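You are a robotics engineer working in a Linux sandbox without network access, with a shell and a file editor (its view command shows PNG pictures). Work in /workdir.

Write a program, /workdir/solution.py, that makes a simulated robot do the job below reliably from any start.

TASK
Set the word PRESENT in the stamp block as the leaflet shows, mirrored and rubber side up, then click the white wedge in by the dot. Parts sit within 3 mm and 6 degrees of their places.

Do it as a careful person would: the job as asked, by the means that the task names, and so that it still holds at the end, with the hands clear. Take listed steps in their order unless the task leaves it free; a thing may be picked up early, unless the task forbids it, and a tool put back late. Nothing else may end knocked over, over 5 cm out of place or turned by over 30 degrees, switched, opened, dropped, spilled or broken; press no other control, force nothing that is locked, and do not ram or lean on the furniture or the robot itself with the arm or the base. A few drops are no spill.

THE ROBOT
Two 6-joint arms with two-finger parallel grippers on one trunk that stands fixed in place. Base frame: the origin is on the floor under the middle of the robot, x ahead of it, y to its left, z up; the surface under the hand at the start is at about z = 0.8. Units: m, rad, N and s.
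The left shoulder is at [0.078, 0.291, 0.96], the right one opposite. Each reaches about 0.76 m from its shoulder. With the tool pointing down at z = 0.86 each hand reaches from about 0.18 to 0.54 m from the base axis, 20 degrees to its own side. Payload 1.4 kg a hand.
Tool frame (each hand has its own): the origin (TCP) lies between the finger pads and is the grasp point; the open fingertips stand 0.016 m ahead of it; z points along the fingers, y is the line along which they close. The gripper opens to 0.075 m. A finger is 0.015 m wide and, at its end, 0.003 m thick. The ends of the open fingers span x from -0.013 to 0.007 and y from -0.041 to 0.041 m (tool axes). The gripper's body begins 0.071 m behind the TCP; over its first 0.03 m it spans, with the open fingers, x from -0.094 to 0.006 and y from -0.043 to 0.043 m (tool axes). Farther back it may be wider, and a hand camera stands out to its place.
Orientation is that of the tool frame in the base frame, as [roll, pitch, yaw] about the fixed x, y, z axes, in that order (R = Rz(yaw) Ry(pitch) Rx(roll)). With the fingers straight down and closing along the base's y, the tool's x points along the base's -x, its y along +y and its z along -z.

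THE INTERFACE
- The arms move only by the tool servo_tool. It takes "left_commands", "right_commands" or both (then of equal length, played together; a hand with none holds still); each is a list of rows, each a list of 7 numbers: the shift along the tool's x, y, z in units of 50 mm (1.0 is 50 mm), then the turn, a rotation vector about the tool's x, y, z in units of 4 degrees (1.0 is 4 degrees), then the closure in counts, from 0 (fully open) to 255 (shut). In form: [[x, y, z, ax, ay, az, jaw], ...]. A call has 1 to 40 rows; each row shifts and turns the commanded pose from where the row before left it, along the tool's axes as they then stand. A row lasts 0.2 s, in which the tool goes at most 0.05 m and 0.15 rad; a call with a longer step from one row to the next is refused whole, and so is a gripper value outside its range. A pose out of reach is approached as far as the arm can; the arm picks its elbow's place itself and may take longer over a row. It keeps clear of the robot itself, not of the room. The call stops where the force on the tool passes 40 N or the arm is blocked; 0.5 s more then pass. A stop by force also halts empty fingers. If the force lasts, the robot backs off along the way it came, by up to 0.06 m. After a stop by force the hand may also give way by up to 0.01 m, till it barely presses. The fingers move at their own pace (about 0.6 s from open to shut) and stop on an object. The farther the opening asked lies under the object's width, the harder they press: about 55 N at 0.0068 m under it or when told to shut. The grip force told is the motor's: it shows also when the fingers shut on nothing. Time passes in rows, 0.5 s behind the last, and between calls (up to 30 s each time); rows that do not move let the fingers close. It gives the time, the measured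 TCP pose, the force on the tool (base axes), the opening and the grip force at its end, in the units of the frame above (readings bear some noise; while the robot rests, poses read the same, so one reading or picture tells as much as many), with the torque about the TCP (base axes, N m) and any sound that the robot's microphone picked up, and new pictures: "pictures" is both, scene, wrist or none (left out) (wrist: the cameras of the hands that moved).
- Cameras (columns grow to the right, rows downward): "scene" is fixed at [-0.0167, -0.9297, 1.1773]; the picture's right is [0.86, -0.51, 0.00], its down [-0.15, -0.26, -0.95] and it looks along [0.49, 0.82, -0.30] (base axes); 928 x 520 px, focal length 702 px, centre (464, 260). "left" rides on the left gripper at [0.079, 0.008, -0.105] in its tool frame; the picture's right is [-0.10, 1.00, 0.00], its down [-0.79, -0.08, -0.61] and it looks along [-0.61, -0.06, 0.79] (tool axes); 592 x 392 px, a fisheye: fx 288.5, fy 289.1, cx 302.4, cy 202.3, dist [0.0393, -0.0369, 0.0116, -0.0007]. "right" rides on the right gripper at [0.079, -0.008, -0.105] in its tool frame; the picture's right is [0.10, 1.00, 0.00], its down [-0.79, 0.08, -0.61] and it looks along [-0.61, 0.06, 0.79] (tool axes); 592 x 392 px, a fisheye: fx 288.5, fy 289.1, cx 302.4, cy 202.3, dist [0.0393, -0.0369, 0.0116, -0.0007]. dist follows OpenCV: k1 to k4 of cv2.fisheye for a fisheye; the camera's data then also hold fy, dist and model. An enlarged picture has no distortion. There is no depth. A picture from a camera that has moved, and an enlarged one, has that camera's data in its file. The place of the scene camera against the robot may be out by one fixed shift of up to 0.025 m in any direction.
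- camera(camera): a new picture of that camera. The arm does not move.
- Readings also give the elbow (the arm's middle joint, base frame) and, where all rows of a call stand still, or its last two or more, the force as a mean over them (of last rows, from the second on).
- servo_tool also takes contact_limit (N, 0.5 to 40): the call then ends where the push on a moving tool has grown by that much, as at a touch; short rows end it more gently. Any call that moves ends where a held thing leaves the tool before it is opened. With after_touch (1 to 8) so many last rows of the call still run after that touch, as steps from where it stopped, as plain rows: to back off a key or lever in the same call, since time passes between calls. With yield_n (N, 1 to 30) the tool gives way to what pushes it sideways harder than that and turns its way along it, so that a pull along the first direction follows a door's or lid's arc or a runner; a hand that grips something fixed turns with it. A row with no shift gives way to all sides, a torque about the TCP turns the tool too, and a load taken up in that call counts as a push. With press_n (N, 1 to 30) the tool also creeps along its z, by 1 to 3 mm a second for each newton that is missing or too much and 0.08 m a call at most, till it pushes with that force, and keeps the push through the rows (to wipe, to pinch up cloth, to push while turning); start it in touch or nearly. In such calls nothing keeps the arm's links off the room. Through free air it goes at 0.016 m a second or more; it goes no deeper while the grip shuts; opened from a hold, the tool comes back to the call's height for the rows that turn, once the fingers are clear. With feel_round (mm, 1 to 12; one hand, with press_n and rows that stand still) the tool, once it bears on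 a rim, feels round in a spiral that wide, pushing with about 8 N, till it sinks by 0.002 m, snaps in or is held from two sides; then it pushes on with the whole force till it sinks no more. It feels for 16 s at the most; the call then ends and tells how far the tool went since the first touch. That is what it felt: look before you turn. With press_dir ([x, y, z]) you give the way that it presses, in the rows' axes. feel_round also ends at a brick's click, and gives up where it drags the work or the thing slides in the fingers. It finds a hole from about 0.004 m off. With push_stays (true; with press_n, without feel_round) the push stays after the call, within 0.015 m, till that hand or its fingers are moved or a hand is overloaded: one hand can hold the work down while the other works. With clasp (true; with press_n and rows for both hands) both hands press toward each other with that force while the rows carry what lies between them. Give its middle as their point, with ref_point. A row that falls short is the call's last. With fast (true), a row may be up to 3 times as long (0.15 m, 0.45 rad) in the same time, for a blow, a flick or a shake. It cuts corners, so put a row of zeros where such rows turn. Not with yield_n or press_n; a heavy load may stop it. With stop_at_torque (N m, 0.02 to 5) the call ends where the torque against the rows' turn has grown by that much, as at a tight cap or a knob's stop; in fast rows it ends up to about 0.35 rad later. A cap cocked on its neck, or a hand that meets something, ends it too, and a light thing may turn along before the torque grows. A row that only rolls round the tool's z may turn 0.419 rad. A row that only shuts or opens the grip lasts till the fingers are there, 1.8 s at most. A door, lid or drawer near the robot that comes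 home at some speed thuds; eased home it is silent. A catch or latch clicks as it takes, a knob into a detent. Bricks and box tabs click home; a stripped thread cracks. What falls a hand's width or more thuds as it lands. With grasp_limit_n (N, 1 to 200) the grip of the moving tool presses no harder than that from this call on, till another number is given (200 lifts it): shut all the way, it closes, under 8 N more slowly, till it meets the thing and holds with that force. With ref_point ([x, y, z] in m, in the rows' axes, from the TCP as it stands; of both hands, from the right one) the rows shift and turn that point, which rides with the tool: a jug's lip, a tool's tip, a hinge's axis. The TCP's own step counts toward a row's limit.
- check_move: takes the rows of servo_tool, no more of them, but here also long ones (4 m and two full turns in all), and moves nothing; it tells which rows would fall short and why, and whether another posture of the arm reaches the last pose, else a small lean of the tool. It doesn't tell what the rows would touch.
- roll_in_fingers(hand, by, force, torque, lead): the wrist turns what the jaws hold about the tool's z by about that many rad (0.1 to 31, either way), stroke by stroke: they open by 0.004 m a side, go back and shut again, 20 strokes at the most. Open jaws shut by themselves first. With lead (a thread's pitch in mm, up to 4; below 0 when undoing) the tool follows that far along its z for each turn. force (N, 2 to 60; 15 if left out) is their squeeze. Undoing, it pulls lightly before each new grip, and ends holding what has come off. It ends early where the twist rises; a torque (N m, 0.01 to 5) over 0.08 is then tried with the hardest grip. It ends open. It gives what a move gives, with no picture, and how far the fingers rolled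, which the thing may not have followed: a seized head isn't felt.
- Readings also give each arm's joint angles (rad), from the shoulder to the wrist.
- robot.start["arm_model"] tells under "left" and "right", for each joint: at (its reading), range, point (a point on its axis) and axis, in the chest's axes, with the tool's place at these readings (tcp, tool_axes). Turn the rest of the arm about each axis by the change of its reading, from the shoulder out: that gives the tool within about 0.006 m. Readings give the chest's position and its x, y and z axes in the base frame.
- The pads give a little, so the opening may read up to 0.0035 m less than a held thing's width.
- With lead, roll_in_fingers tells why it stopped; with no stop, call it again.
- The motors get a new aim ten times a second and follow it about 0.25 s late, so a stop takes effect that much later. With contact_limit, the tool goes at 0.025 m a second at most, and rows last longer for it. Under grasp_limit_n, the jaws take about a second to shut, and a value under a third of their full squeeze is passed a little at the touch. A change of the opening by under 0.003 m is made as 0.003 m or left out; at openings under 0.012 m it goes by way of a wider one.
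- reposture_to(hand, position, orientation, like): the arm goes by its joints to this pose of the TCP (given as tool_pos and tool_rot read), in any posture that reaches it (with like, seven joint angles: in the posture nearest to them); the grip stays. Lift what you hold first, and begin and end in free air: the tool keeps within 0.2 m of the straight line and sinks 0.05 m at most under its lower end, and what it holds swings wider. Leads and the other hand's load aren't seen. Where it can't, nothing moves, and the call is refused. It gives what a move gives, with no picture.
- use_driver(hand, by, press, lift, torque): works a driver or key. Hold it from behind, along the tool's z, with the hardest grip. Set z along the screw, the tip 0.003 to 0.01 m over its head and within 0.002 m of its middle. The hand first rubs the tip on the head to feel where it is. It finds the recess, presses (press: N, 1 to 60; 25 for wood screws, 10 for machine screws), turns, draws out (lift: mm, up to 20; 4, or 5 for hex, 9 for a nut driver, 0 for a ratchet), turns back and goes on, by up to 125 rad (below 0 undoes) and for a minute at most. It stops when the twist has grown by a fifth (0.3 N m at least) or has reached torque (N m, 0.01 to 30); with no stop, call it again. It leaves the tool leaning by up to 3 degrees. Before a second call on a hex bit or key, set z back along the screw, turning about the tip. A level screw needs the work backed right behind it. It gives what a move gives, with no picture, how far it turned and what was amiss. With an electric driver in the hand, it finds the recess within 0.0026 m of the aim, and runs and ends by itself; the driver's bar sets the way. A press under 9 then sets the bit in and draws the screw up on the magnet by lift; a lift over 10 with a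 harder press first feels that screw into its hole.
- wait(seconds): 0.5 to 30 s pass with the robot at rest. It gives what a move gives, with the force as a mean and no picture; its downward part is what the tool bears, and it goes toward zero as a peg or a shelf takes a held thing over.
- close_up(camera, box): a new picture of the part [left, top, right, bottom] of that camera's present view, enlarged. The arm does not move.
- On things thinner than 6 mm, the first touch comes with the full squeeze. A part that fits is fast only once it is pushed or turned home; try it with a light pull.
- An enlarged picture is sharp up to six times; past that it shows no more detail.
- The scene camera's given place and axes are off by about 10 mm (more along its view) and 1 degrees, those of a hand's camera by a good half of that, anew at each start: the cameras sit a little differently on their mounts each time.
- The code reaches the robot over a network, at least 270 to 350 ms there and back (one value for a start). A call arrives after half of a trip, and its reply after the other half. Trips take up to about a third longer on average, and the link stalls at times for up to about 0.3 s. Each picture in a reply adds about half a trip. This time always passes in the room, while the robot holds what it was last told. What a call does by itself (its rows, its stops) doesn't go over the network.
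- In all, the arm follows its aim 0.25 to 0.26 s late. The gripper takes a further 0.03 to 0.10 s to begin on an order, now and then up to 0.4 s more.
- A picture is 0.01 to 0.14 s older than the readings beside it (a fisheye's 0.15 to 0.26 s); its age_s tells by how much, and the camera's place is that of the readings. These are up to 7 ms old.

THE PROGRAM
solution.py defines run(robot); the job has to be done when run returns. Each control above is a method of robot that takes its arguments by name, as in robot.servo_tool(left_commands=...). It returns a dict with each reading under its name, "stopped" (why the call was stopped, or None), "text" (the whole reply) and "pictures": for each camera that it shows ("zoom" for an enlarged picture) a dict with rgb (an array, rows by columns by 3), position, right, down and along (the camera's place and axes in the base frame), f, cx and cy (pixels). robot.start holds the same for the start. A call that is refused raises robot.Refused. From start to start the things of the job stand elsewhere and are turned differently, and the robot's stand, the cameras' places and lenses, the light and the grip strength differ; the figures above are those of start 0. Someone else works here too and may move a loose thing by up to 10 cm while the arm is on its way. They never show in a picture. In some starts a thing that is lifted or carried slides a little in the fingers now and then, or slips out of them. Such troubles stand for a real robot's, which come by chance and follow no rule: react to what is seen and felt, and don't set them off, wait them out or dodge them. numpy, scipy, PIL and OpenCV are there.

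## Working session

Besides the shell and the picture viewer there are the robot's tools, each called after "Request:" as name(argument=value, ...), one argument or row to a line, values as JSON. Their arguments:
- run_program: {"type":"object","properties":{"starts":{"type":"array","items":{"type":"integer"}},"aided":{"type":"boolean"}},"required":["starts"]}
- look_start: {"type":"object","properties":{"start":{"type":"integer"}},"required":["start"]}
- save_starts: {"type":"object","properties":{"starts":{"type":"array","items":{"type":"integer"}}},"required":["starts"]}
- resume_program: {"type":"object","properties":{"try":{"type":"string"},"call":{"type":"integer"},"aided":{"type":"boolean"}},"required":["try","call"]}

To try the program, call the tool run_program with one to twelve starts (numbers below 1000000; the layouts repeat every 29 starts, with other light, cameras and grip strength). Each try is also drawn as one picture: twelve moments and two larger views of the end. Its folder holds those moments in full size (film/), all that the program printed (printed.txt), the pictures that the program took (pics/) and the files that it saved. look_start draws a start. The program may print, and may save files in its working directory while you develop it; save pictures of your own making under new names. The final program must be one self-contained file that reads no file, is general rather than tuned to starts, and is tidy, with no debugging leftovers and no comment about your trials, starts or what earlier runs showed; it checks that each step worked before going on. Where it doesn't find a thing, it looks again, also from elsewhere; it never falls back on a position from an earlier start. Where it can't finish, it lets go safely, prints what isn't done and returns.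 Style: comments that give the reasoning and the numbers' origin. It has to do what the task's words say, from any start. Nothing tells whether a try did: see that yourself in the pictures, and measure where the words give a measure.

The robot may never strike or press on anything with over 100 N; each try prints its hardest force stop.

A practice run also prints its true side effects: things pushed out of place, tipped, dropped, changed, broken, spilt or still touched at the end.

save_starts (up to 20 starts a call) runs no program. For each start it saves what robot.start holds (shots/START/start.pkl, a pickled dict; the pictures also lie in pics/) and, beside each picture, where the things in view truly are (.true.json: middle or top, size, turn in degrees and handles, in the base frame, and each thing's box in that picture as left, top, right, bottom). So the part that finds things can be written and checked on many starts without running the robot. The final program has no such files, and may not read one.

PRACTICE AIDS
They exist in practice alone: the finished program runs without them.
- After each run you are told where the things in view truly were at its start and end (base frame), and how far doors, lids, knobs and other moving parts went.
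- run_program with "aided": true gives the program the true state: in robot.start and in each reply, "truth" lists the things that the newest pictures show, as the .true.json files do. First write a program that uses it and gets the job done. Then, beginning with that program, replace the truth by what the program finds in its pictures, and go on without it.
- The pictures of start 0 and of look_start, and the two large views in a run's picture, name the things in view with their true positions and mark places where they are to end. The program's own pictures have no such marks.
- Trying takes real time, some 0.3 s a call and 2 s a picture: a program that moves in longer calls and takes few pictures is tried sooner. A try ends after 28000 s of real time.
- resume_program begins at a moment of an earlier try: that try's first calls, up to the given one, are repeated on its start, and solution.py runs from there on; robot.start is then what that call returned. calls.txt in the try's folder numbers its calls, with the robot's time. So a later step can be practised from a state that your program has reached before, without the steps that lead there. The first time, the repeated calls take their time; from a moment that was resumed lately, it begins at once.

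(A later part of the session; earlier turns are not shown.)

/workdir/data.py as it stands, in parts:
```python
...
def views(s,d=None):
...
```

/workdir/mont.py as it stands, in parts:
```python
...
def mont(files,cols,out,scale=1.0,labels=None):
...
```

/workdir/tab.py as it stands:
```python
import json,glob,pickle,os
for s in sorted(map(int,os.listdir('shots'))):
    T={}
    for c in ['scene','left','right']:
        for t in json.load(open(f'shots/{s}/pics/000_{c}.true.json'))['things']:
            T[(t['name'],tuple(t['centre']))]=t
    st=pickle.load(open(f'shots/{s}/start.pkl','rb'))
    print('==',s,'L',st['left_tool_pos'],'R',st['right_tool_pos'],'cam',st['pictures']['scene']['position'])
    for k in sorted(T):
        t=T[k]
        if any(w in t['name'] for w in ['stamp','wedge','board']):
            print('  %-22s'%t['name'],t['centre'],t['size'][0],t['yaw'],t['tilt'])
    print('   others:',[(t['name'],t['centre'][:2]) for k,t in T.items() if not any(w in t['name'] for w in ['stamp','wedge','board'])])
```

```bash
cd /workdir; cat core.py; cat vis.py
```

```text
import numpy as np, cv2
from scipy.spatial.transform import Rotation as Rot
np.set_printoptions(precision=4,suppress=True,linewidth=170)
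rad=np.radians
def rot(axis,a):
    a=np.asarray(a,float); c,s=np.cos(a),np.sin(a); R=np.zeros(a.shape+(3,3)); i,j=(axis+1)%3,(axis+2)%3
    R[...,axis,axis]=1; R[...,i,i]=R[...,j,j]=c; R[...,j,i]=s; R[...,i,j]=-s
    return R
def frame(R=np.eye(3),p=(0,0,0)):
    R,p=np.asarray(R,float),np.asarray(p,float)
    T=np.zeros(np.broadcast_shapes(R.shape[:-2],p.shape[:-1])+(4,4)); T[...,:3,:3]=R; T[...,:3,3]=p; T[...,3,3]=1
    return T
def inv(T):
    R=np.swapaxes(T[...,:3,:3],-1,-2); return frame(R,-(R@T[...,:3,3:])[...,0])
def apply(T,P): return np.asarray(P)@np.swapaxes(T[...,:3,:3],-1,-2)+T[...,None,:3,3]
def twist(v): v=np.asarray(v,float); return frame(Rot.from_rotvec(v[...,3:]).as_matrix(),v[...,:3])
def untwist(T): return np.concatenate([T[...,:3,3],Rot.from_matrix(T[...,:3,:3]).as_rotvec()],-1)
DOWN=np.diag([-1.,1,-1])
def ori(yaw,tilt): return rot(2,rad(yaw))@rot(1,-rad(tilt))@DOWN
LO=np.array([-2.583,-1.536,.035,-1.536,-1.536,-2.059]);HI=np.array([2.583,2.059,3.054,1.536,1.536,2.059])
L1,FORE,WR,TCP=.264,(.245,.06),.074,np.array([.0439,0,.1663])
FWD=np.array([[0,0,1.],[0,1,0],[-1,0,0]])
def base(h): return np.array([.06,.3 if h=='left' else -.3,.96])
def links(h,q):
    q=np.asarray(q,float)
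    T=[frame(rot(2,q[...,0]),base(h))]
    for axis,k,off in ((1,1,(.02,0,0)),(1,2,(0,0,L1)),(1,3,(FORE[0],0,FORE[1])),(2,4,(WR,0,0))):
        T.append(T[-1]@frame(rot(axis,q[...,k]-(np.pi/2 if k==2 else 0)),off))
    T.append(T[-1]@frame(FWD@rot(2,q[...,5])))
    T.append(T[-1]@frame(p=TCP))
    return T
def fk(h,q): return links(h,q)[-1]
def ik(h,T):
    R=T[...,:3,:3]; w=T[...,:3,3]-R@TCP-base(h)
    a=np.arctan2(w[...,1],w[...,0]); z=(rot(2,-a)@R)[...,2]
    wy=np.arcsin(np.clip(z[...,1],-1,1)); pitch=np.arctan2(-z[...,2],z[...,0])
    r=np.hypot(w[...,0],w[...,1])-.02-WR*np.cos(pitch); hh=w[...,2]+WR*np.sin(pitch)
    d=np.hypot(r,hh); l2=np.hypot(*FORE)
    c=(L1*L1+d*d-l2*l2)/(2*L1*d)
    up=np.arctan2(hh,r)+np.arccos(np.clip(c,-1,1))
    fp=np.arctan2(FORE[1],FORE[0])-np.arctan2(hh-L1*np.sin(up),r-L1*np.cos(up))
    M=np.swapaxes(rot(2,a)@rot(1,pitch)@rot(2,wy)@FWD,-1,-2)@R
    return np.stack([a,np.pi/2-up,np.where(np.abs(c)<1,fp+up,0),pitch-fp,wy,np.arctan2(M[...,1,0],M[...,0,0])],-1)
def margin(q): return np.minimum(np.minimum(q-LO,HI-q).min(-1),q[...,2]-.4)
def joints(h,r):
    q=np.array(r[h+'_joint angles'])[[0,1,3,4,5,6]]; q[4]-=np.pi/2
    return q*([-1,1,1,1,1,-1] if h=='left' else [1,1,1,1,-1,1])
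def reading(h,r): return frame(Rot.from_euler('xyz',r[h+'_tool_rot']).as_matrix(),r[h+'_tool_pos'])
class Arm:
    def __init__(s,robot,h):
        s.robot,s.h,s.jaw,s.r=robot,h,0,robot.start; s.cmd=ik(h,reading(h,s.r))
    @property
    def q(s): return ik(s.h,reading(s.h,s.r))
    def sync(s,q):
        T=fk(s.h,q)
        s.r=s.robot.reposture_to(hand=s.h,position=T[:3,3].tolist(),orientation=Rot.from_matrix(T[:3,:3]).as_euler('xyz').tolist(),like=s.r[s.h+'_joint angles']); s.cmd=np.array(q)
    def play(s,qs,**kw):
        for i in range(0,len(qs),40):
            T=fk(s.h,np.array([s.cmd,*qs[i:i+40]])); d=untwist(inv(T[:-1])@T[1:])
            rows=np.c_[d[:,:3]/.05,np.degrees(d[:,3:])/4,np.full(len(d),s.jaw)]
            s.r=s.robot.servo_tool(**{s.h+'_commands':rows.tolist()},**kw); s.cmd=np.array(qs[i:i+40][-1])
        return s.r
    def line(s,a,b,step=.045,turn=.14):
        n=1
        while True:
            qs=np.linspace(a,b,n+1); T=fk(s.h,qs); d=untwist(inv(T[:-1])@T[1:])
            k=max(np.linalg.norm(d[:,:3],axis=1).max()/step,np.linalg.norm(d[:,3:],axis=1).max()/turn)
            if k<=1: return list(qs[1:])
            n=max(n+1,int(n*k))
    def go(s,*qs,**kw):
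        P=[];a=s.cmd
        for b in qs: P+=s.line(a,b); a=b
        return s.play(P,**kw)
class Cam:
    def __init__(s,p):
        s.rgb=p['rgb']; s.f=np.array([p['f'],p.get('fy',p['f'])]); s.c=np.array([p['cx'],p['cy']]); s.dist=p.get('dist') if p.get('model')=='fisheye' else None
        s.T=frame(Rot.from_matrix(np.c_[p['right'],p['down'],p['along']]).as_matrix(),p['position'])
    def pix(s,P):
        if s.dist is None: return P[...,:2]/np.maximum(P[...,2:],1e-4)*s.f+s.c
        r=np.hypot(P[...,0],P[...,1])+1e-12; t=np.arctan2(r,P[...,2]); t2=t*t; k=s.dist
        return P[...,:2]*(t*(1+t2*(k[0]+t2*(k[1]+t2*(k[2]+t2*k[3]))))/r)[...,None]*s.f+s.c
    def rays(s,uv):
        m=(np.asarray(uv,float)-s.c)/s.f; r=np.linalg.norm(m,axis=-1,keepdims=True)+1e-12
        if s.dist is None: t=np.arctan(r)
        else:
            g=np.linspace(0,1.6,800); k=s.dist; t=np.interp(r,g*(1+k[0]*g**2+k[1]*g**4+k[2]*g**6+k[3]*g**8),g)
        return np.concatenate([m/r*np.sin(t),np.cos(t)],-1)
    def proj(s,P): return s.pix(apply(inv(s.T),P))
def mount(h):
    sg=1 if h=='left' else -1
    z=np.array([-.6092,-.0597*sg,.7908]); x=np.array([-.0976*sg,.9952,0])
    return frame(Rot.from_matrix(np.c_[x,np.cross(z,x),z]).as_matrix(),[.0792,.0078*sg,-.1047])
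from core import *
from scipy.spatial import ConvexHull
def corners(x,y,z): return np.array([[a,b,c] for a in x for b in y for c in z],float)
def planes(V):
    E=ConvexHull(V).equations; return E[np.unique(E.round(5),axis=0,return_index=True)[1]]
def hidden(eye,P,solids,eps=2e-4):
    out=np.zeros(len(P),bool)
    for E in solids:
        a=E[:,:3]@eye+E[:,3]+eps; b=P@E[:,:3].T+E[:,3]+eps
        t=a/np.where(np.abs(a-b)<1e-12,1e-12,a-b)
        out|=(np.where(a>b,t,0).max(1).clip(0)<np.where(a<=b,t,1).min(1).clip(None,1))
    return out
def moved(T,solids): return [E@inv(T) for E in solids]
def outline(V,step):
    V=np.asarray(V,float); P=[];D=[]
    for a,b in zip(V,np.roll(V,-1,0)):
        p,d=segment(a,b,step); P.append(p);D.append(d)
    return np.vstack(P),np.vstack(D)
def segment(a,b,step):
    a,b=np.array(a,float),np.array(b,float); L=np.linalg.norm(b-a); n=max(1,round(L/step))
    return a+(np.arange(n)[:,None]+.5)/n*(b-a),np.tile((b-a)/L,(n,1))
def rect(x0,x1,y0,y1,z): return [[x0,y0,z],[x1,y0,z],[x1,y1,z],[x0,y1,z]]
def sample(img,uv):
    uv=np.asarray(uv,np.float32); m=uv.reshape(-1,2); n=len(m); m=np.resize(m,(-(-max(n,1)//1024),1024,2))
    out=cv2.remap(img,m,None,cv2.INTER_LINEAR,borderMode=cv2.BORDER_REPLICATE)
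    return out.reshape((-1,)+img.shape[2:])[:n].reshape(uv.shape[:-1]+img.shape[2:])
def finger_solids(opening,grow=0):
    out=[]
    for s in (1,-1):
        o=opening/2
        for sec in ([(.016,.006,-.005,.003),(-.012,.007,-.028,.009)],[(-.012,.007,-.028,.009),(-.055,.007,-.065,.023),(-.07,.007,-.065,.023)],[(-.04,-.05,-.06,.02),(-.051,-.05,-.09,.022),(-.065,-.05,-.09,.022)]):
            V=np.array([[x,s*y,z] for z,x0,x1,th in sec for x in (x0,x1) for y in (o,o+th)])
            E=planes(V); E[:,3]-=grow; out.append(E)
    E=planes(corners((-.094,.006),(-.05,.05),(-.1,-.062))); E[:,3]-=grow
    return out+[E]
# fixture frame: origin middle of the block's top, axes as base
G=dict(sw=.0117,sy0=-.0685,sy1=.0685,sd=.011,dy=-.078,dr=.005,bx=-.03,by=0.,bz=-.024)
def fixture(G=G):
    sw,y0,y1,sd=G['sw'],G['sy0'],G['sy1'],G['sd']; bx,by,bz=G['bx'],G['by'],G['bz']
    a=np.arange(16)*np.pi/8
    parts=[('rim',outline(rect(-.025,.025,-.0875,.0875,0),.003)),('foot',outline(rect(-.025,.025,-.0875,.0875,-.024),.004)),
       ('slot',outline(rect(-sw,sw,y0,y1,0),.003)),('floor',outline(rect(-sw,sw,y0,y1,-sd),.005)),
       ('dot',outline(np.c_[G['dr']*np.cos(a),G['dy']+G['dr']*np.sin(a),0*a+.0002],.01)),
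       ('board',outline(rect(bx-.105,bx+.105,by-.23,by+.23,bz),.008)),('boardfoot',outline(rect(bx-.105,bx+.105,by-.23,by+.23,bz-.009),.012))]
    P=np.vstack([p[1][0] for p in parts]); D=np.vstack([p[1][1] for p in parts]); K=np.concatenate([[p[0]]*len(p[1][0]) for p in parts])
    S=[planes(corners(*b)) for b in [((-.025,-sw),(-.0875,.0875),(-.024,0)),((sw,.025),(-.0875,.0875),(-.024,0)),((-.025,.025),(-.0875,y0),(-.024,0)),((-.025,.025),(y1,.0875),(-.024,0)),((bx-.105,bx+.105),(by-.23,by+.23),(bz-.009,bz))]]
    S+=[planes(corners((sx*.008,sx*.033),(sy*.068,sy*.096),(-.024,-.016))) for sx in (1,-1) for sy in (1,-1)]
    return P,D,K,S
def logs(rgb): return np.log(rgb.astype(np.float32)+8)
def profile(img,u,n,s,along=(-1.5,0,1.5)):
    t=n[:,::-1]*[1,-1]
    return sample(img,u[:,None,None]+n[:,None,None]*s[None,:,None,None]+t[:,None,None]*np.array(along)[None,None,:,None]).mean(2)
def normals(cam,X,P,D):
    u=cam.pix(apply(X,P)); t=cam.pix(apply(X,P+D*1e-4))-u; t/=np.linalg.norm(t,axis=-1,keepdims=True)+1e-12
    return u,t[...,::-1]*[1,-1]
def peak(resp,s,spread):
    k=(resp*np.exp(-.5*(s/spread)**2))[:,1:-1].argmax(1)+1; i=np.arange(len(k))
    for _ in range(2):
        k=np.clip(k+np.argmax([resp[i,k-1],resp[i,k],resp[i,k+1]],0)-1,1,len(s)-2)
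    a,b,c=resp[i,k-1],resp[i,k],resp[i,k+1]
    return s[k]+(s[1]-s[0])*np.clip(.5*(a-c)/np.minimum(a-2*b+c,-1e-9),-.5,.5),np.where((b>=a)&(b>=c),b,0)
def inside(cam,u,pad):
    h,w=cam.rgb.shape[:2]; ok=(u>pad).all(-1)&(u<[w-1-pad,h-1-pad]).all(-1)
    return ok if cam.dist is None else ok&(np.linalg.norm(u-cam.c,axis=-1)<300-pad)
def irls(J,d,w,scale,info,b0):
    x=np.zeros(J.shape[1])
    for k in (4,2,1,1,1):
        ww=w/(1+((d-J@x)/(scale*k))**2)**2/scale**2
        H=J.T@(J*ww[:,None])+info; x=np.linalg.solve(H,J.T@(ww*d)+info@b0)
    return x,H
STEPS=twist(np.eye(6)*1e-5)
def fit_fixture(cam,X0,hand,model,sig=(.015,.08),coarse=True):
    """X: fixture->camera"""
    P,D,K,S=model; L=logs(cv2.GaussianBlur(cam.rgb,(0,0),.8)); X=X0
    warm=L[...,0]-L[...,2]; red=L[...,0]-L[...,1]; I=np.sqrt(cam.rgb.astype(np.float32)+4)
    info=np.diag(1/np.repeat(sig,3)**2)
    for reach in ((30,24,16,10) if coarse else ())+(6,4,3,3):
        eye=inv(X)[:3,3]; u,n=normals(cam,X,P,D)
        ok=inside(cam,u,4)&~hidden(eye,P,S)&~hidden(np.zeros(3),apply(X,P),hand)
        if reach>6:
            low=np.isin(K,['foot','boardfoot']); top=np.isin(K,['rim','board'])
            ok&=low|(top&(np.einsum('ij,ij->i',np.cross(D,[0,0,1]),eye-P)<0))
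            s=np.arange(-reach-5,reach+5.5); isb=np.isin(K,['board','boardfoot'])[ok]
            pr=np.where(isb[:,None],profile(warm,u[ok],n[ok],s).clip(-.1,.4),profile(red,u[ok],n[ok],s).clip(0,.45))
            c=np.cumsum(pr,1); resp=(2*c[:,5:-5]-c[:,:-10]-c[:,10:])/5*-1; s=s[5:-5]+.5
            d,st=peak(resp,s,reach); w=np.clip(st/.12,0,1)**2; scale=reach/6
        else:
            s=np.arange(-reach-1,reach+1.1,.5); pr=profile(I,u[ok],n[ok],s)
            resp=np.linalg.norm(pr[:,2:]-pr[:,:-2],axis=-1); d,st=peak(resp,s[1:-1],reach*.7); w=np.clip(st/.6,0,1)**2; scale=reach/4
        J=np.einsum('kij,ij->ik',cam.pix(apply(STEPS@X,P[ok]))-u[ok],n[ok])*1e5
        x,H=irls(J,d,w*.2,scale,info,untwist(X0@inv(X))); X=twist(x)@X
    r=d-J@x
    return X,H,dict(ok=ok,u=u[ok],n=n[ok],r=r,w=w,d=d,good=float(np.mean((np.abs(r)<1)&(w>.1))))
```

```bash
cd /workdir; cat rec.py collect.py data.py t1.py solution.py mont.py
```

```text
"""dev wrapper: logs every call+reply (pictures by file reference) and redirects prints to log.txt"""
import pickle,sys,os,glob,time,numpy as np,cv2,traceback
class Rec:
    def __init__(s,robot):
        s._r=robot; s.start=robot.start; s.Refused=robot.Refused; s._f=open('rec.pkl','wb'); s._n=0; s.n=0
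        s._dump('start',{},robot.start)
    def _dump(s,name,kw,r):
        r=dict(r); pics={}
        for k,p in r.get('pictures',{}).items():
            p=dict(p); p['rgb']=cv2.imencode('.png',p['rgb'],[cv2.IMWRITE_PNG_COMPRESSION,1])[1]; pics[k]=p
        r['pictures']=pics
        pickle.dump((name,kw,r),s._f); s._f.flush()
    def note(s,**kw): pickle.dump(('note',kw,{'pictures':{}}),s._f)
    def __getattr__(s,name):
        f=getattr(s._r,name)
        def g(**kw):
            s.n+=1
            try: r=f(**kw)
            except s.Refused as e:
                s._dump(name,kw,{'refused':str(e)}); print('REFUSED',name,e); raise
            s._dump(name,kw,r); return r
        return g
def load(d):
    out=[]
    with open(d+'/rec.pkl','rb') as f:
        while True:
            try: out.append(pickle.load(f))
            except Exception: break
    return out
def decode(r):
    r=dict(r); r['pictures']={k:dict(p,rgb=cv2.imdecode(p['rgb'],1)) for k,p in r['pictures'].items()}; return r
def wrap(fn):
    def run(robot):
        out=sys.stdout; sys.stdout=open('log.txt','w',buffering=1); t=time.time(); c=time.process_time()
        try: fn(Rec(robot))
        except Exception: traceback.print_exc(file=sys.stdout); print(traceback.format_exc()[-600:],file=out)
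        finally:
            print('real %.0f s, cpu %.0f s'%(time.time()-t,time.process_time()-c)); sys.stdout.close(); sys.stdout=out
            print(''.join(open('log.txt').readlines()[-2:])[-300:])
    return run
from core import *
import os,pickle
def safe(h,q,ey,zmin=.875):
    T=links(h,q); P=np.r_[apply(T[-1],[[0,.04,.016],[0,-.04,.016],[-.09,.06,-.05],[-.09,-.06,-.05],[.1,0,-.11],[.086,0,-.1],[-.044,0,-.18]]),apply(T[3],[[0,0,0],[.074,0,.085]])]
    return margin(q)>.06 and P[:,2].min()>zmin and P[:,1].min()>ey+.055 and not ((P[:,0]>.6)&(P[:,2]<.93)).any()
def run(robot):
    s=int(os.getcwd().split('start')[-1]); rng=np.random.default_rng(s)
    import json
    TR={}
    for c in ['scene','left','right']:
        for t in json.load(open(f'/workdir/shots/{s%29}/pics/000_{c}.true.json'))['things']: TR[(t['name'],tuple(t['centre']))]=t
    pur=[t for t in TR.values() if 'purple' in t['name']][0]['centre']; B=np.array([pur[0]+.09,pur[1]-.19,.833]); ey=B[1]-.27
    parts=[t for t in TR.values() if 'letter' in t['name'] or 'wedge' in t['name']]
    A={h:Arm(robot,h) for h in ('left','right')}
    home={h:ik(h,frame(ori(0,0),[.25,.3 if h=='left' else -.3,1.0])) for h in A}
    def pathok(h,a,b): return all(safe(h,q,ey) for q in np.linspace(a,b,12))
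    for h in ('right','left'):
        a=A[h]; T=reading(h,a.r)
        if T[0,3]>.4: T[0,3]=.3; a.go(ik(h,T))
        a.go(home[h]); a.sync(home[h]+[0,0,0,-.01,0,0])
    done=set()
    for h in ('left','right'):
        a=A[h]; M=mount(h); sg=1 if h=='left' else -1
        a.jaw=0; a.go(a.cmd,a.cmd); robot.camera(camera=h); robot.close_up(camera=h,box=[205,105,405,305])
        a.jaw=255; a.go(a.cmd,a.cmd); robot.close_up(camera=h,box=[255,140,355,240])
        hub=ik(h,frame(ori(-sg*25,10),[B[0]-.1,B[1]+sg*.08,.96])); a.go(hub); robot.camera(camera=h)
        def visit(q):
            if pathok(h,a.cmd,q): a.go(q)
            elif pathok(h,a.cmd,hub) and pathok(h,hub,q): a.go(hub,q)
            else: return False
            return True
        n=0
        for k in range(4000):
            if n>=7: break
            T=frame(ori(rng.uniform(-120,120),rng.uniform(-35,35)),B+[rng.uniform(-.1,.02),rng.uniform(-.1,.1),rng.uniform(.04,.1)])
            q=ik(h,T); P=apply(inv(T@M),B+[[0,.09,0],[0,-.09,0]])
            if not safe(h,q,ey) or (np.abs(P[:,:2]/P[:,2:])>[.9,.55]).any() or (P[:,1]/P[:,2]).mean()>.1: continue
            a.jaw=180
            if visit(q): robot.camera(camera=h); n+=1
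        for i,t in enumerate(parts):
            c=np.array(t['centre'])
            if i in done or (h=='left' and c[1]<B[1]-.03): continue
            for rep in range(2 if ('wedge' in t['name'] or t['tilt']) else 1):
              for k in range(3000):
                T=frame(ori(rng.uniform(-120,120),rng.uniform(-35,35)),c+[rng.uniform(-.06,.06),rng.uniform(-.06,.06),rng.uniform(.05,.08+k*2e-5)])
                q=ik(h,T); P=apply(inv(T@M),c[None])[0]; u=P[:2]/P[2]
                if not safe(h,q,ey,.86) or abs(u[0])>.3+k*2e-4 or not -.5<u[1]<-.08: continue
                a.jaw=120
                if visit(q):
                    cam=Cam(robot.camera(camera=h)['pictures'][h]); u=cam.proj(c[None])[0]
                    u=np.clip(u,60,[532,332]).astype(int).tolist()
                    robot.note(part=t); robot.close_up(camera=h,box=[u[0]-60,u[1]-60,u[0]+60,u[1]+60]); done.add(i); break
        a.go(hub,home[h])
def stick(robot):
    rng=np.random.default_rng(0); h='left'; a=Arm(robot,h); log=[]
    a.sync(ik(h,frame(ori(0,0),[.25,.3,1.0])))
    for T in (frame(ori(70,-20),[.47,.12,.89]),frame(ori(-90,25),[.5,.03,.89])):
        q0=ik(h,T); a.go(q0)
        for mode in ('step','dither','dither2','slow'):
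            for k in range(14):
                q=ik(h,frame(p=rng.uniform(-.008,.008,3))@T); c0,r0=a.cmd,a.q
                if mode=='step': a.play([q])
                elif mode=='slow': a.play(list(np.linspace(c0,q,7)[1:]))
                else:
                    amp=np.array([.012,.02,.035,.03,.02,.02])*(1 if mode=='dither' else 2)
                    a.play([q+amp*f for f in ((1,-.8,.6,-.4,.2,0) if mode=='dither' else (.6,-.55,.5,-.45,.4,-.35,.3,-.25,.2,-.1,0))])
                log.append((mode,c0,r0,q,a.q,a.r[h+'_force'],a.r[h+'_torque']))
    pickle.dump(log,open('stick.pkl','wb'))
import rec,numpy as np,json
from core import *
STARTS=(0,1,2,3,7,11,17)
def truth(s):
    TR={}
    for c in ['scene','left','right']:
        for t in json.load(open(f'/workdir/shots/{s%29}/pics/000_{c}.true.json'))['things']: TR[(t['name'],tuple(t['centre']))]=t
    return list(TR.values())
def block(s):
    pur=[t for t in truth(s) if 'purple' in t['name']][0]['centre']; return np.array([pur[0]+.09,pur[1]-.19,.833])
def views(s,d=None):
    L=rec.load(d or f'/workdir/runs/007_start{s}'); last=L[0][2]; out=[]; part=None
    for i,(n,kw,r) in enumerate(L):
        if 'left_tool_pos' in r: last=r
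        if n=='note': part=kw['part']
        if n in('camera','close_up'):
            p=rec.decode(r)['pictures']; p=p.get('zoom') or p[kw['camera']]
            out.append(dict(i=i,h=kw['camera'],p=p,r=last,zoom=n=='close_up',part=part,box=kw.get('box'))); part=None
    return out
from data import *; from vis import *; from mont import mont; import pickle,time
model=fixture(); out=[];ims=[];lab=[]
for s in STARTS:
    F=frame(p=block(s))
    for v in views(s):
        if v['zoom']: continue
        cam=Cam(v['p']); h=v['h']; C=reading(h,v['r'])@mount(h); X0=inv(C)@F
        hand=moved(inv(mount(h)),finger_solids(v['r'][h+'_opening'],.006))
        t=time.time(); X,H,o=fit_fixture(cam,X0,hand,model); t=time.time()-t
        e=untwist(inv(C)@F@inv(X)); out.append(dict(s=s,i=v['i'],h=h,X=X,H=H,r=v['r'],o=o,F=F))
        if s in(0,7): print(s,v['i'],h,len(o['r']),'%.2f'%o['good'],(e[:3]*1e3).round(1),np.degrees(e[3:]).round(1),'%.2f'%t)
        im=cam.rgb[:,:,::-1].copy()
        for u,r in zip(o['u'],o['r']): cv2.circle(im,tuple(int(a) for a in u.round()),1,(0,255,0) if abs(r)<1 else (0,0,255),-1)
        ims.append(im);lab.append(f"{s} {v['i']} {o['good']:.2f}")
pickle.dump(out,open('fits.pkl','wb'))
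g=np.array([o['o']['good'] for o in out]); print(np.sort(g).round(2))
k=np.argsort(g); k=list(k[:6])+list(k[[30,80,120]]); mont([ims[i] for i in k],3,'m1.png',1,[lab[i] for i in k])
import sys,os
sys.path.insert(0,'/workdir')
import rec,collect
run=rec.wrap(collect.stick if os.getcwd().endswith('start9') else collect.run)
import sys,cv2,numpy as np
def mont(files,cols,out,scale=1.0,labels=None):
    ims=[cv2.imread(f) if isinstance(f,str) else f for f in files]
    ims=[cv2.resize(i,None,fx=scale,fy=scale,interpolation=cv2.INTER_AREA if scale<1 else cv2.INTER_CUBIC) for i in ims]
    h=max(i.shape[0] for i in ims);w=max(i.shape[1] for i in ims)
    rows=(len(ims)+cols-1)//cols
    M=np.zeros((rows*h,cols*w,3),np.uint8)
    for k,i in enumerate(ims):
        i=i.copy()
        if labels: cv2.putText(i,str(labels[k]),(4,18),0,0.6,(0,255,255),2)
        M[k//cols*h:k//cols*h+i.shape[0],k%cols*w:k%cols*w+i.shape[1]]=i
    cv2.imwrite(out,M)
if __name__=='__main__':
    out,cols,scale=sys.argv[1],int(sys.argv[2]),float(sys.argv[3])
    mont(sys.argv[4:],cols,out,scale,[f.split('/')[-1][:-4] for f in sys.argv[4:]])
```

View /workdir/start0/pics/000_scene.png

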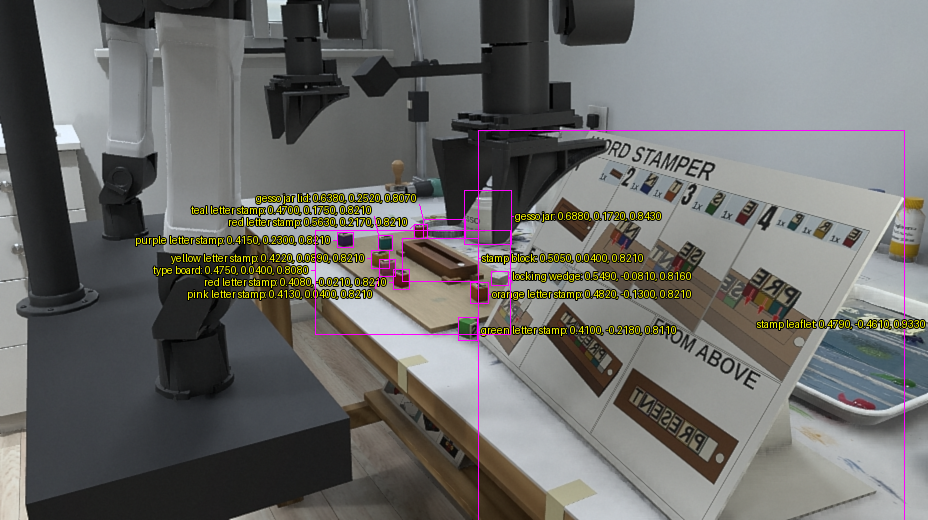

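```bash
cd /workdir; cat > t2.py <<'E'
from data import *; from mont import mont
V=views(3); ims=[];lab=[]
for v in V:
    print(v['i'],v['h'],v['zoom'],v['part'] and v['part']['name'],v['box'])
E
python3 t2.py; python3 tab.py | head -70; cat shots/0/pics/000_scene.true.json | head -c 1500
```

```text
6 left False None None
7 left True None [205, 105, 405, 305]
9 left True None [255, 140, 355, 240]
11 left False None None
13 left False None None
15 left False None None
17 left False None None
19 left False None None
21 left False None None
23 left False None None
25 left False None None
27 left False None None
29 left True red letter stamp [257, 83, 377, 203]
31 left False None None
33 left True yellow letter stamp [221, 99, 341, 219]
35 left False None None
37 left True teal letter stamp [229, 73, 349, 193]
39 left False None None
41 left True purple letter stamp [182, 99, 302, 219]
43 left False None None
45 left True pink letter stamp [196, 10, 316, 130]
48 right False None None
49 right True None [205, 105, 405, 305]
51 right True None [255, 140, 355, 240]
53 right False None None
== 0 L [0.294, 0.164, 1.0309] R [0.2815, -0.4401, 1.0273] cam [-0.0167 -0.9297  1.1773]
  blue letter stamp      [0.534, -0.205, 0.816] 0.021 43.0 21
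  green letter stamp     [0.41, -0.218, 0.811] 0.015 17.0 90
  locking wedge          [0.549, -0.081, 0.816] 0.014 -162.0 90
  orange letter stamp    [0.482, -0.13, 0.821] 0.018 176.0 0
  pink letter stamp      [0.413, 0.04, 0.821] 0.014 -95.0 0
  purple letter stamp    [0.415, 0.23, 0.821] 0.02 -78.0 0
  red letter stamp       [0.408, -0.021, 0.821] 0.016 11.0 0
  red letter stamp       [0.563, 0.217, 0.821] 0.016 88.0 0
  stamp block            [0.505, 0.04, 0.821] 0.175 -90.0 0
  stamp leaflet          [0.479, -0.461, 0.933] 0.42 -98.0 0
  teal letter stamp      [0.47, 0.175, 0.821] 0.017 -97.0 0
  type board             [0.475, 0.04, 0.808] 0.46 -90.0 0
  yellow letter stamp    [0.422, 0.089, 0.821] 0.019 -71.0 0
   others: [('round brush', [0.44, -0.735]), ('gesso jar lid', [0.638, 0.252]), ('gesso jar', [0.688, 0.172])]
== 1 L [0.2564, 0.0921, 1.0307] R [0.2482, -0.4774, 1.0297] cam [-0.1931  0.8066  1.2646]
  blue letter stamp      [0.578, -0.277, 0.821] 0.021 -116.0 0
  green letter stamp     [0.35, -0.328, 0.812] 0.015 126.0 0
  locking wedge          [0.597, -0.205, 0.81] 0.014 -2.0 180
  orange letter stamp    [0.451, -0.181, 0.821] 0.018 -172.0 0
  pink letter stamp      [0.413, -0.06, 0.821] 0.014 -95.0 0
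  purple letter stamp    [0.415, 0.13, 0.821] 0.02 -78.0 0
  red letter stamp       [0.385, -0.104, 0.821] 0.016 -167.0 0
  red letter stamp       [0.507, 0.122, 0.821] 0.016 -78.0 0
  stamp block            [0.505, -0.06, 0.821] 0.175 -90.0 0
  stamp leaflet          [0.484, -0.567, 0.933] 0.42 -92.0 0
  teal letter stamp      [0.455, 0.038, 0.821] 0.017 -82.0 0
  type board             [0.475, -0.06, 0.808] 0.46 -90.0 0
  yellow letter stamp    [0.435, -0.005, 0.821] 0.019 60.0 0
   others: [('gesso jar lid', [0.638, 0.152])]
== 2 L [0.3014, 0.3002, 1.0305] R [0.282, -0.1788, 1.0307] cam [-0.09   -0.9841  1.203 ]
  blue letter stamp      [0.46, -0.318, 0.811] 0.021 -10.0 90
  green letter stamp     [0.378, -0.303, 0.812] 0.015 -28.0 0
  locking wedge          [0.589, -0.206, 0.813] 0.014 -2.0 104
  orange letter stamp    [0.468, -0.229, 0.821] 0.018 -62.0 0
  pink letter stamp      [0.413, -0.06, 0.821] 0.014 -95.0 0
  purple letter stamp    [0.415, 0.13, 0.821] 0.02 -78.0 0
  red letter stamp       [0.423, -0.094, 0.821] 0.016 -72.0 0
  red letter stamp       [0.488, 0.14, 0.821] 0.016 -19.0 0
  stamp block            [0.505, -0.06, 0.821] 0.175 -90.0 0
  teal letter stamp      [0.452, 0.075, 0.821] 0.017 31.0 0
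  type board             [0.475, -0.06, 0.808] 0.46 -90.0 0
  yellow letter stamp    [0.431, -0.014, 0.821] 0.019 -49.0 0
   others: [('gesso jar lid', [0.638, 0.152])]
== 3 L [0.2861, 0.2722, 1.0305] R [0.3072, -0.3012, 0.8845] cam [ 0.9259 -0.5832  1.7611]
  blue letter stamp      [0.523, -0.121, 0.821] 0.021 159.0 0
  green letter stamp     [0.386, -0.163, 0.807] 0.015 -44.0 90
  locking wedge          [0.561, -0.001, 0.816] 0.014 -63.0 90
  orange letter stamp    [0.448, -0.053, 0.821] 0.018 -70.0 0
  pink letter stamp      [0.413, 0.09, 0.821] 0.014 -95.0 0
  purple letter stamp    [0.415, 0.28, 0.821] 0.02 -78.0 0
  red letter stamp       [0.342, 0.044, 0.811] 0.016 105.0 90
  red letter stamp       [0.508, 0.317, 0.821] 0.016 -169.0 0
  stamp block            [0.505, 0.09, 0.821] 0.175 -90.0 0
  stamp leaflet          [0.431, -0.406, 0.933] 0.42 -90.0 0
  teal letter stamp      [0.506, 0.231, 0.821] 0.017 -12.0 0
  type board             [0.475, 0.09, 0.808] 0.46 -90.0 0
  yellow letter stamp    [0.41, 0.203, 0.821] 0.019 20.0 0
   others: [('felt pen', [0.659, -0.173]), ('crumpled paper towel', [0.683, -0.409]), ('felt pen cap', [0.666, -0.12])]
== 4 L [0.2584, 0.0892, 1.0304] R [0.2903, -0.1635, 1.0309] cam [-0.0083 -1.0331  1.2026]
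  blue letter stamp      [0.527, -0.22, 0.821] 0.021 -39.0 0
  green letter stamp     [0.347, -0.216, 0.821] 0.015 -105.0 0
  locking wedge          [0.509, -0.16, 0.816] 0.014 180.0 90
  orange letter stamp    [0.42, -0.195, 0.821] 0.018 -82.0 0
  pink letter stamp      [0.363, -0.06, 0.821] 0.014 -95.0 0
  purple letter stamp    [0.365, 0.13, 0.821] 0.02 -78.0 0
  red letter stamp       [0.402, -0.086, 0.821] 0.016 0.0 0
  red letter stamp       [0.44, 0.14, 0.821] 0.016 -28.0 0
  stamp block            [0.455, -0.06, 0.821] 0.175 -90.0 0
  teal letter stamp      [0.42, 0.075, 0.821] 0.017 -97.0 0
{"time_s": 0.0, "things": [{"name": "orange letter stamp", "centre": [0.482, -0.13, 0.821], "size": [0.018, 0.022, 0.024], "yaw": 176.0, "tilt": 0, "foot_top_z": [0.809, 0.833], "box": [470, 282, 488, 303]}, {"name": "blue letter stamp", "centre": [0.534, -0.205, 0.816], "size": [0.021, 0.022, 0.024], "yaw": 43.0, "tilt": 21, "foot_top_z": [0.799, 0.833]}, {"name": "red letter stamp", "centre": [0.408, -0.021, 0.821], "size": [0.016, 0.022, 0.024], "yaw": 11.0, "tilt": 0, "foot_top_z": [0.809, 0.833], "box": [393, 269, 409, 289]}, {"name": "green letter stamp", "centre": [0.41, -0.218, 0.811], "size": [0.015, 0.022, 0.024], "yaw": 17.0, "tilt": 90, "foot_top_z": [0.8, 0.822], "box": [458, 317, 477, 340]}, {"name": "red letter stamp", "centre": [0.563, 0.217, 0.821], "size": [0.016, 0.022, 0.024], "yaw": 88.0, "tilt": 0, "foot_top_z": [0.809, 0.833], "box": [414, 224, 427, 238]}, {"name": "yellow letter stamp", "centre": [0.422, 0.089, 0.821], "size": [0.019, 0.022, 0.024], "yaw": -71.0, "tilt": 0, "foot_top_z": [0.809, 0.833], "box": [371, 250, 389, 268]}, {"name": "teal letter stamp", "centre": [0.47, 0.175, 0.821], "size": [0.017, 0.022, 0.024], "yaw": -97.0, "tilt": 0, "foot_top_z":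 [0.809, 0.833], "box": [378, 235, 392, 250]}, {"name": "locking wedge", "centre": [0.549, -0.081, 0.816], "size": [0.014, 0.022, 0.02], "yaw": -162.0, "tilt": 90, "foot_top_z": [0.809, 0.823], "box": [491, 271, 508, 285]}, {"name": "stamp leaflet", "centre": [0.479, -0.461, 0.933], "size": [0.4Traceback (most recent call last):
  File "/workdir/tab.py", line 12, in <module>
    print('  %-22s'%t['name'],t['centre'],t['size'][0],t['yaw'],t['tilt'])
    ~~~~~^^^^^^^^^^^^^^^^^^^^^^^^^^^^^^^^^^^^^^^^^^^^^^^^^^^^^^^^^^^^^^^^^
BrokenPipeError: [Errno 32] Broken pipe
```

```bash
cd /workdir; cat > t2.py <<'E'
from data import *; from mont import mont
ims=[];lab=[]
for s in (3,0):
  for v in views(s):
    if v['part']: ims.append(v['p']['rgb'][:,:,::-1]); lab.append(f"{s} {v['i']} {v['part']['name'][:6]} {v['part']['tilt']}")
mont(ims[:24],6,'m1.png',.45,lab)
V=views(3); 
mont([v['p']['rgb'][:,:,::-1] for v in V if v['i'] in (6,11,13,15,17,19)],3,'m2.png',1)
E
python3 t2.py
```

```text
(no output)
```

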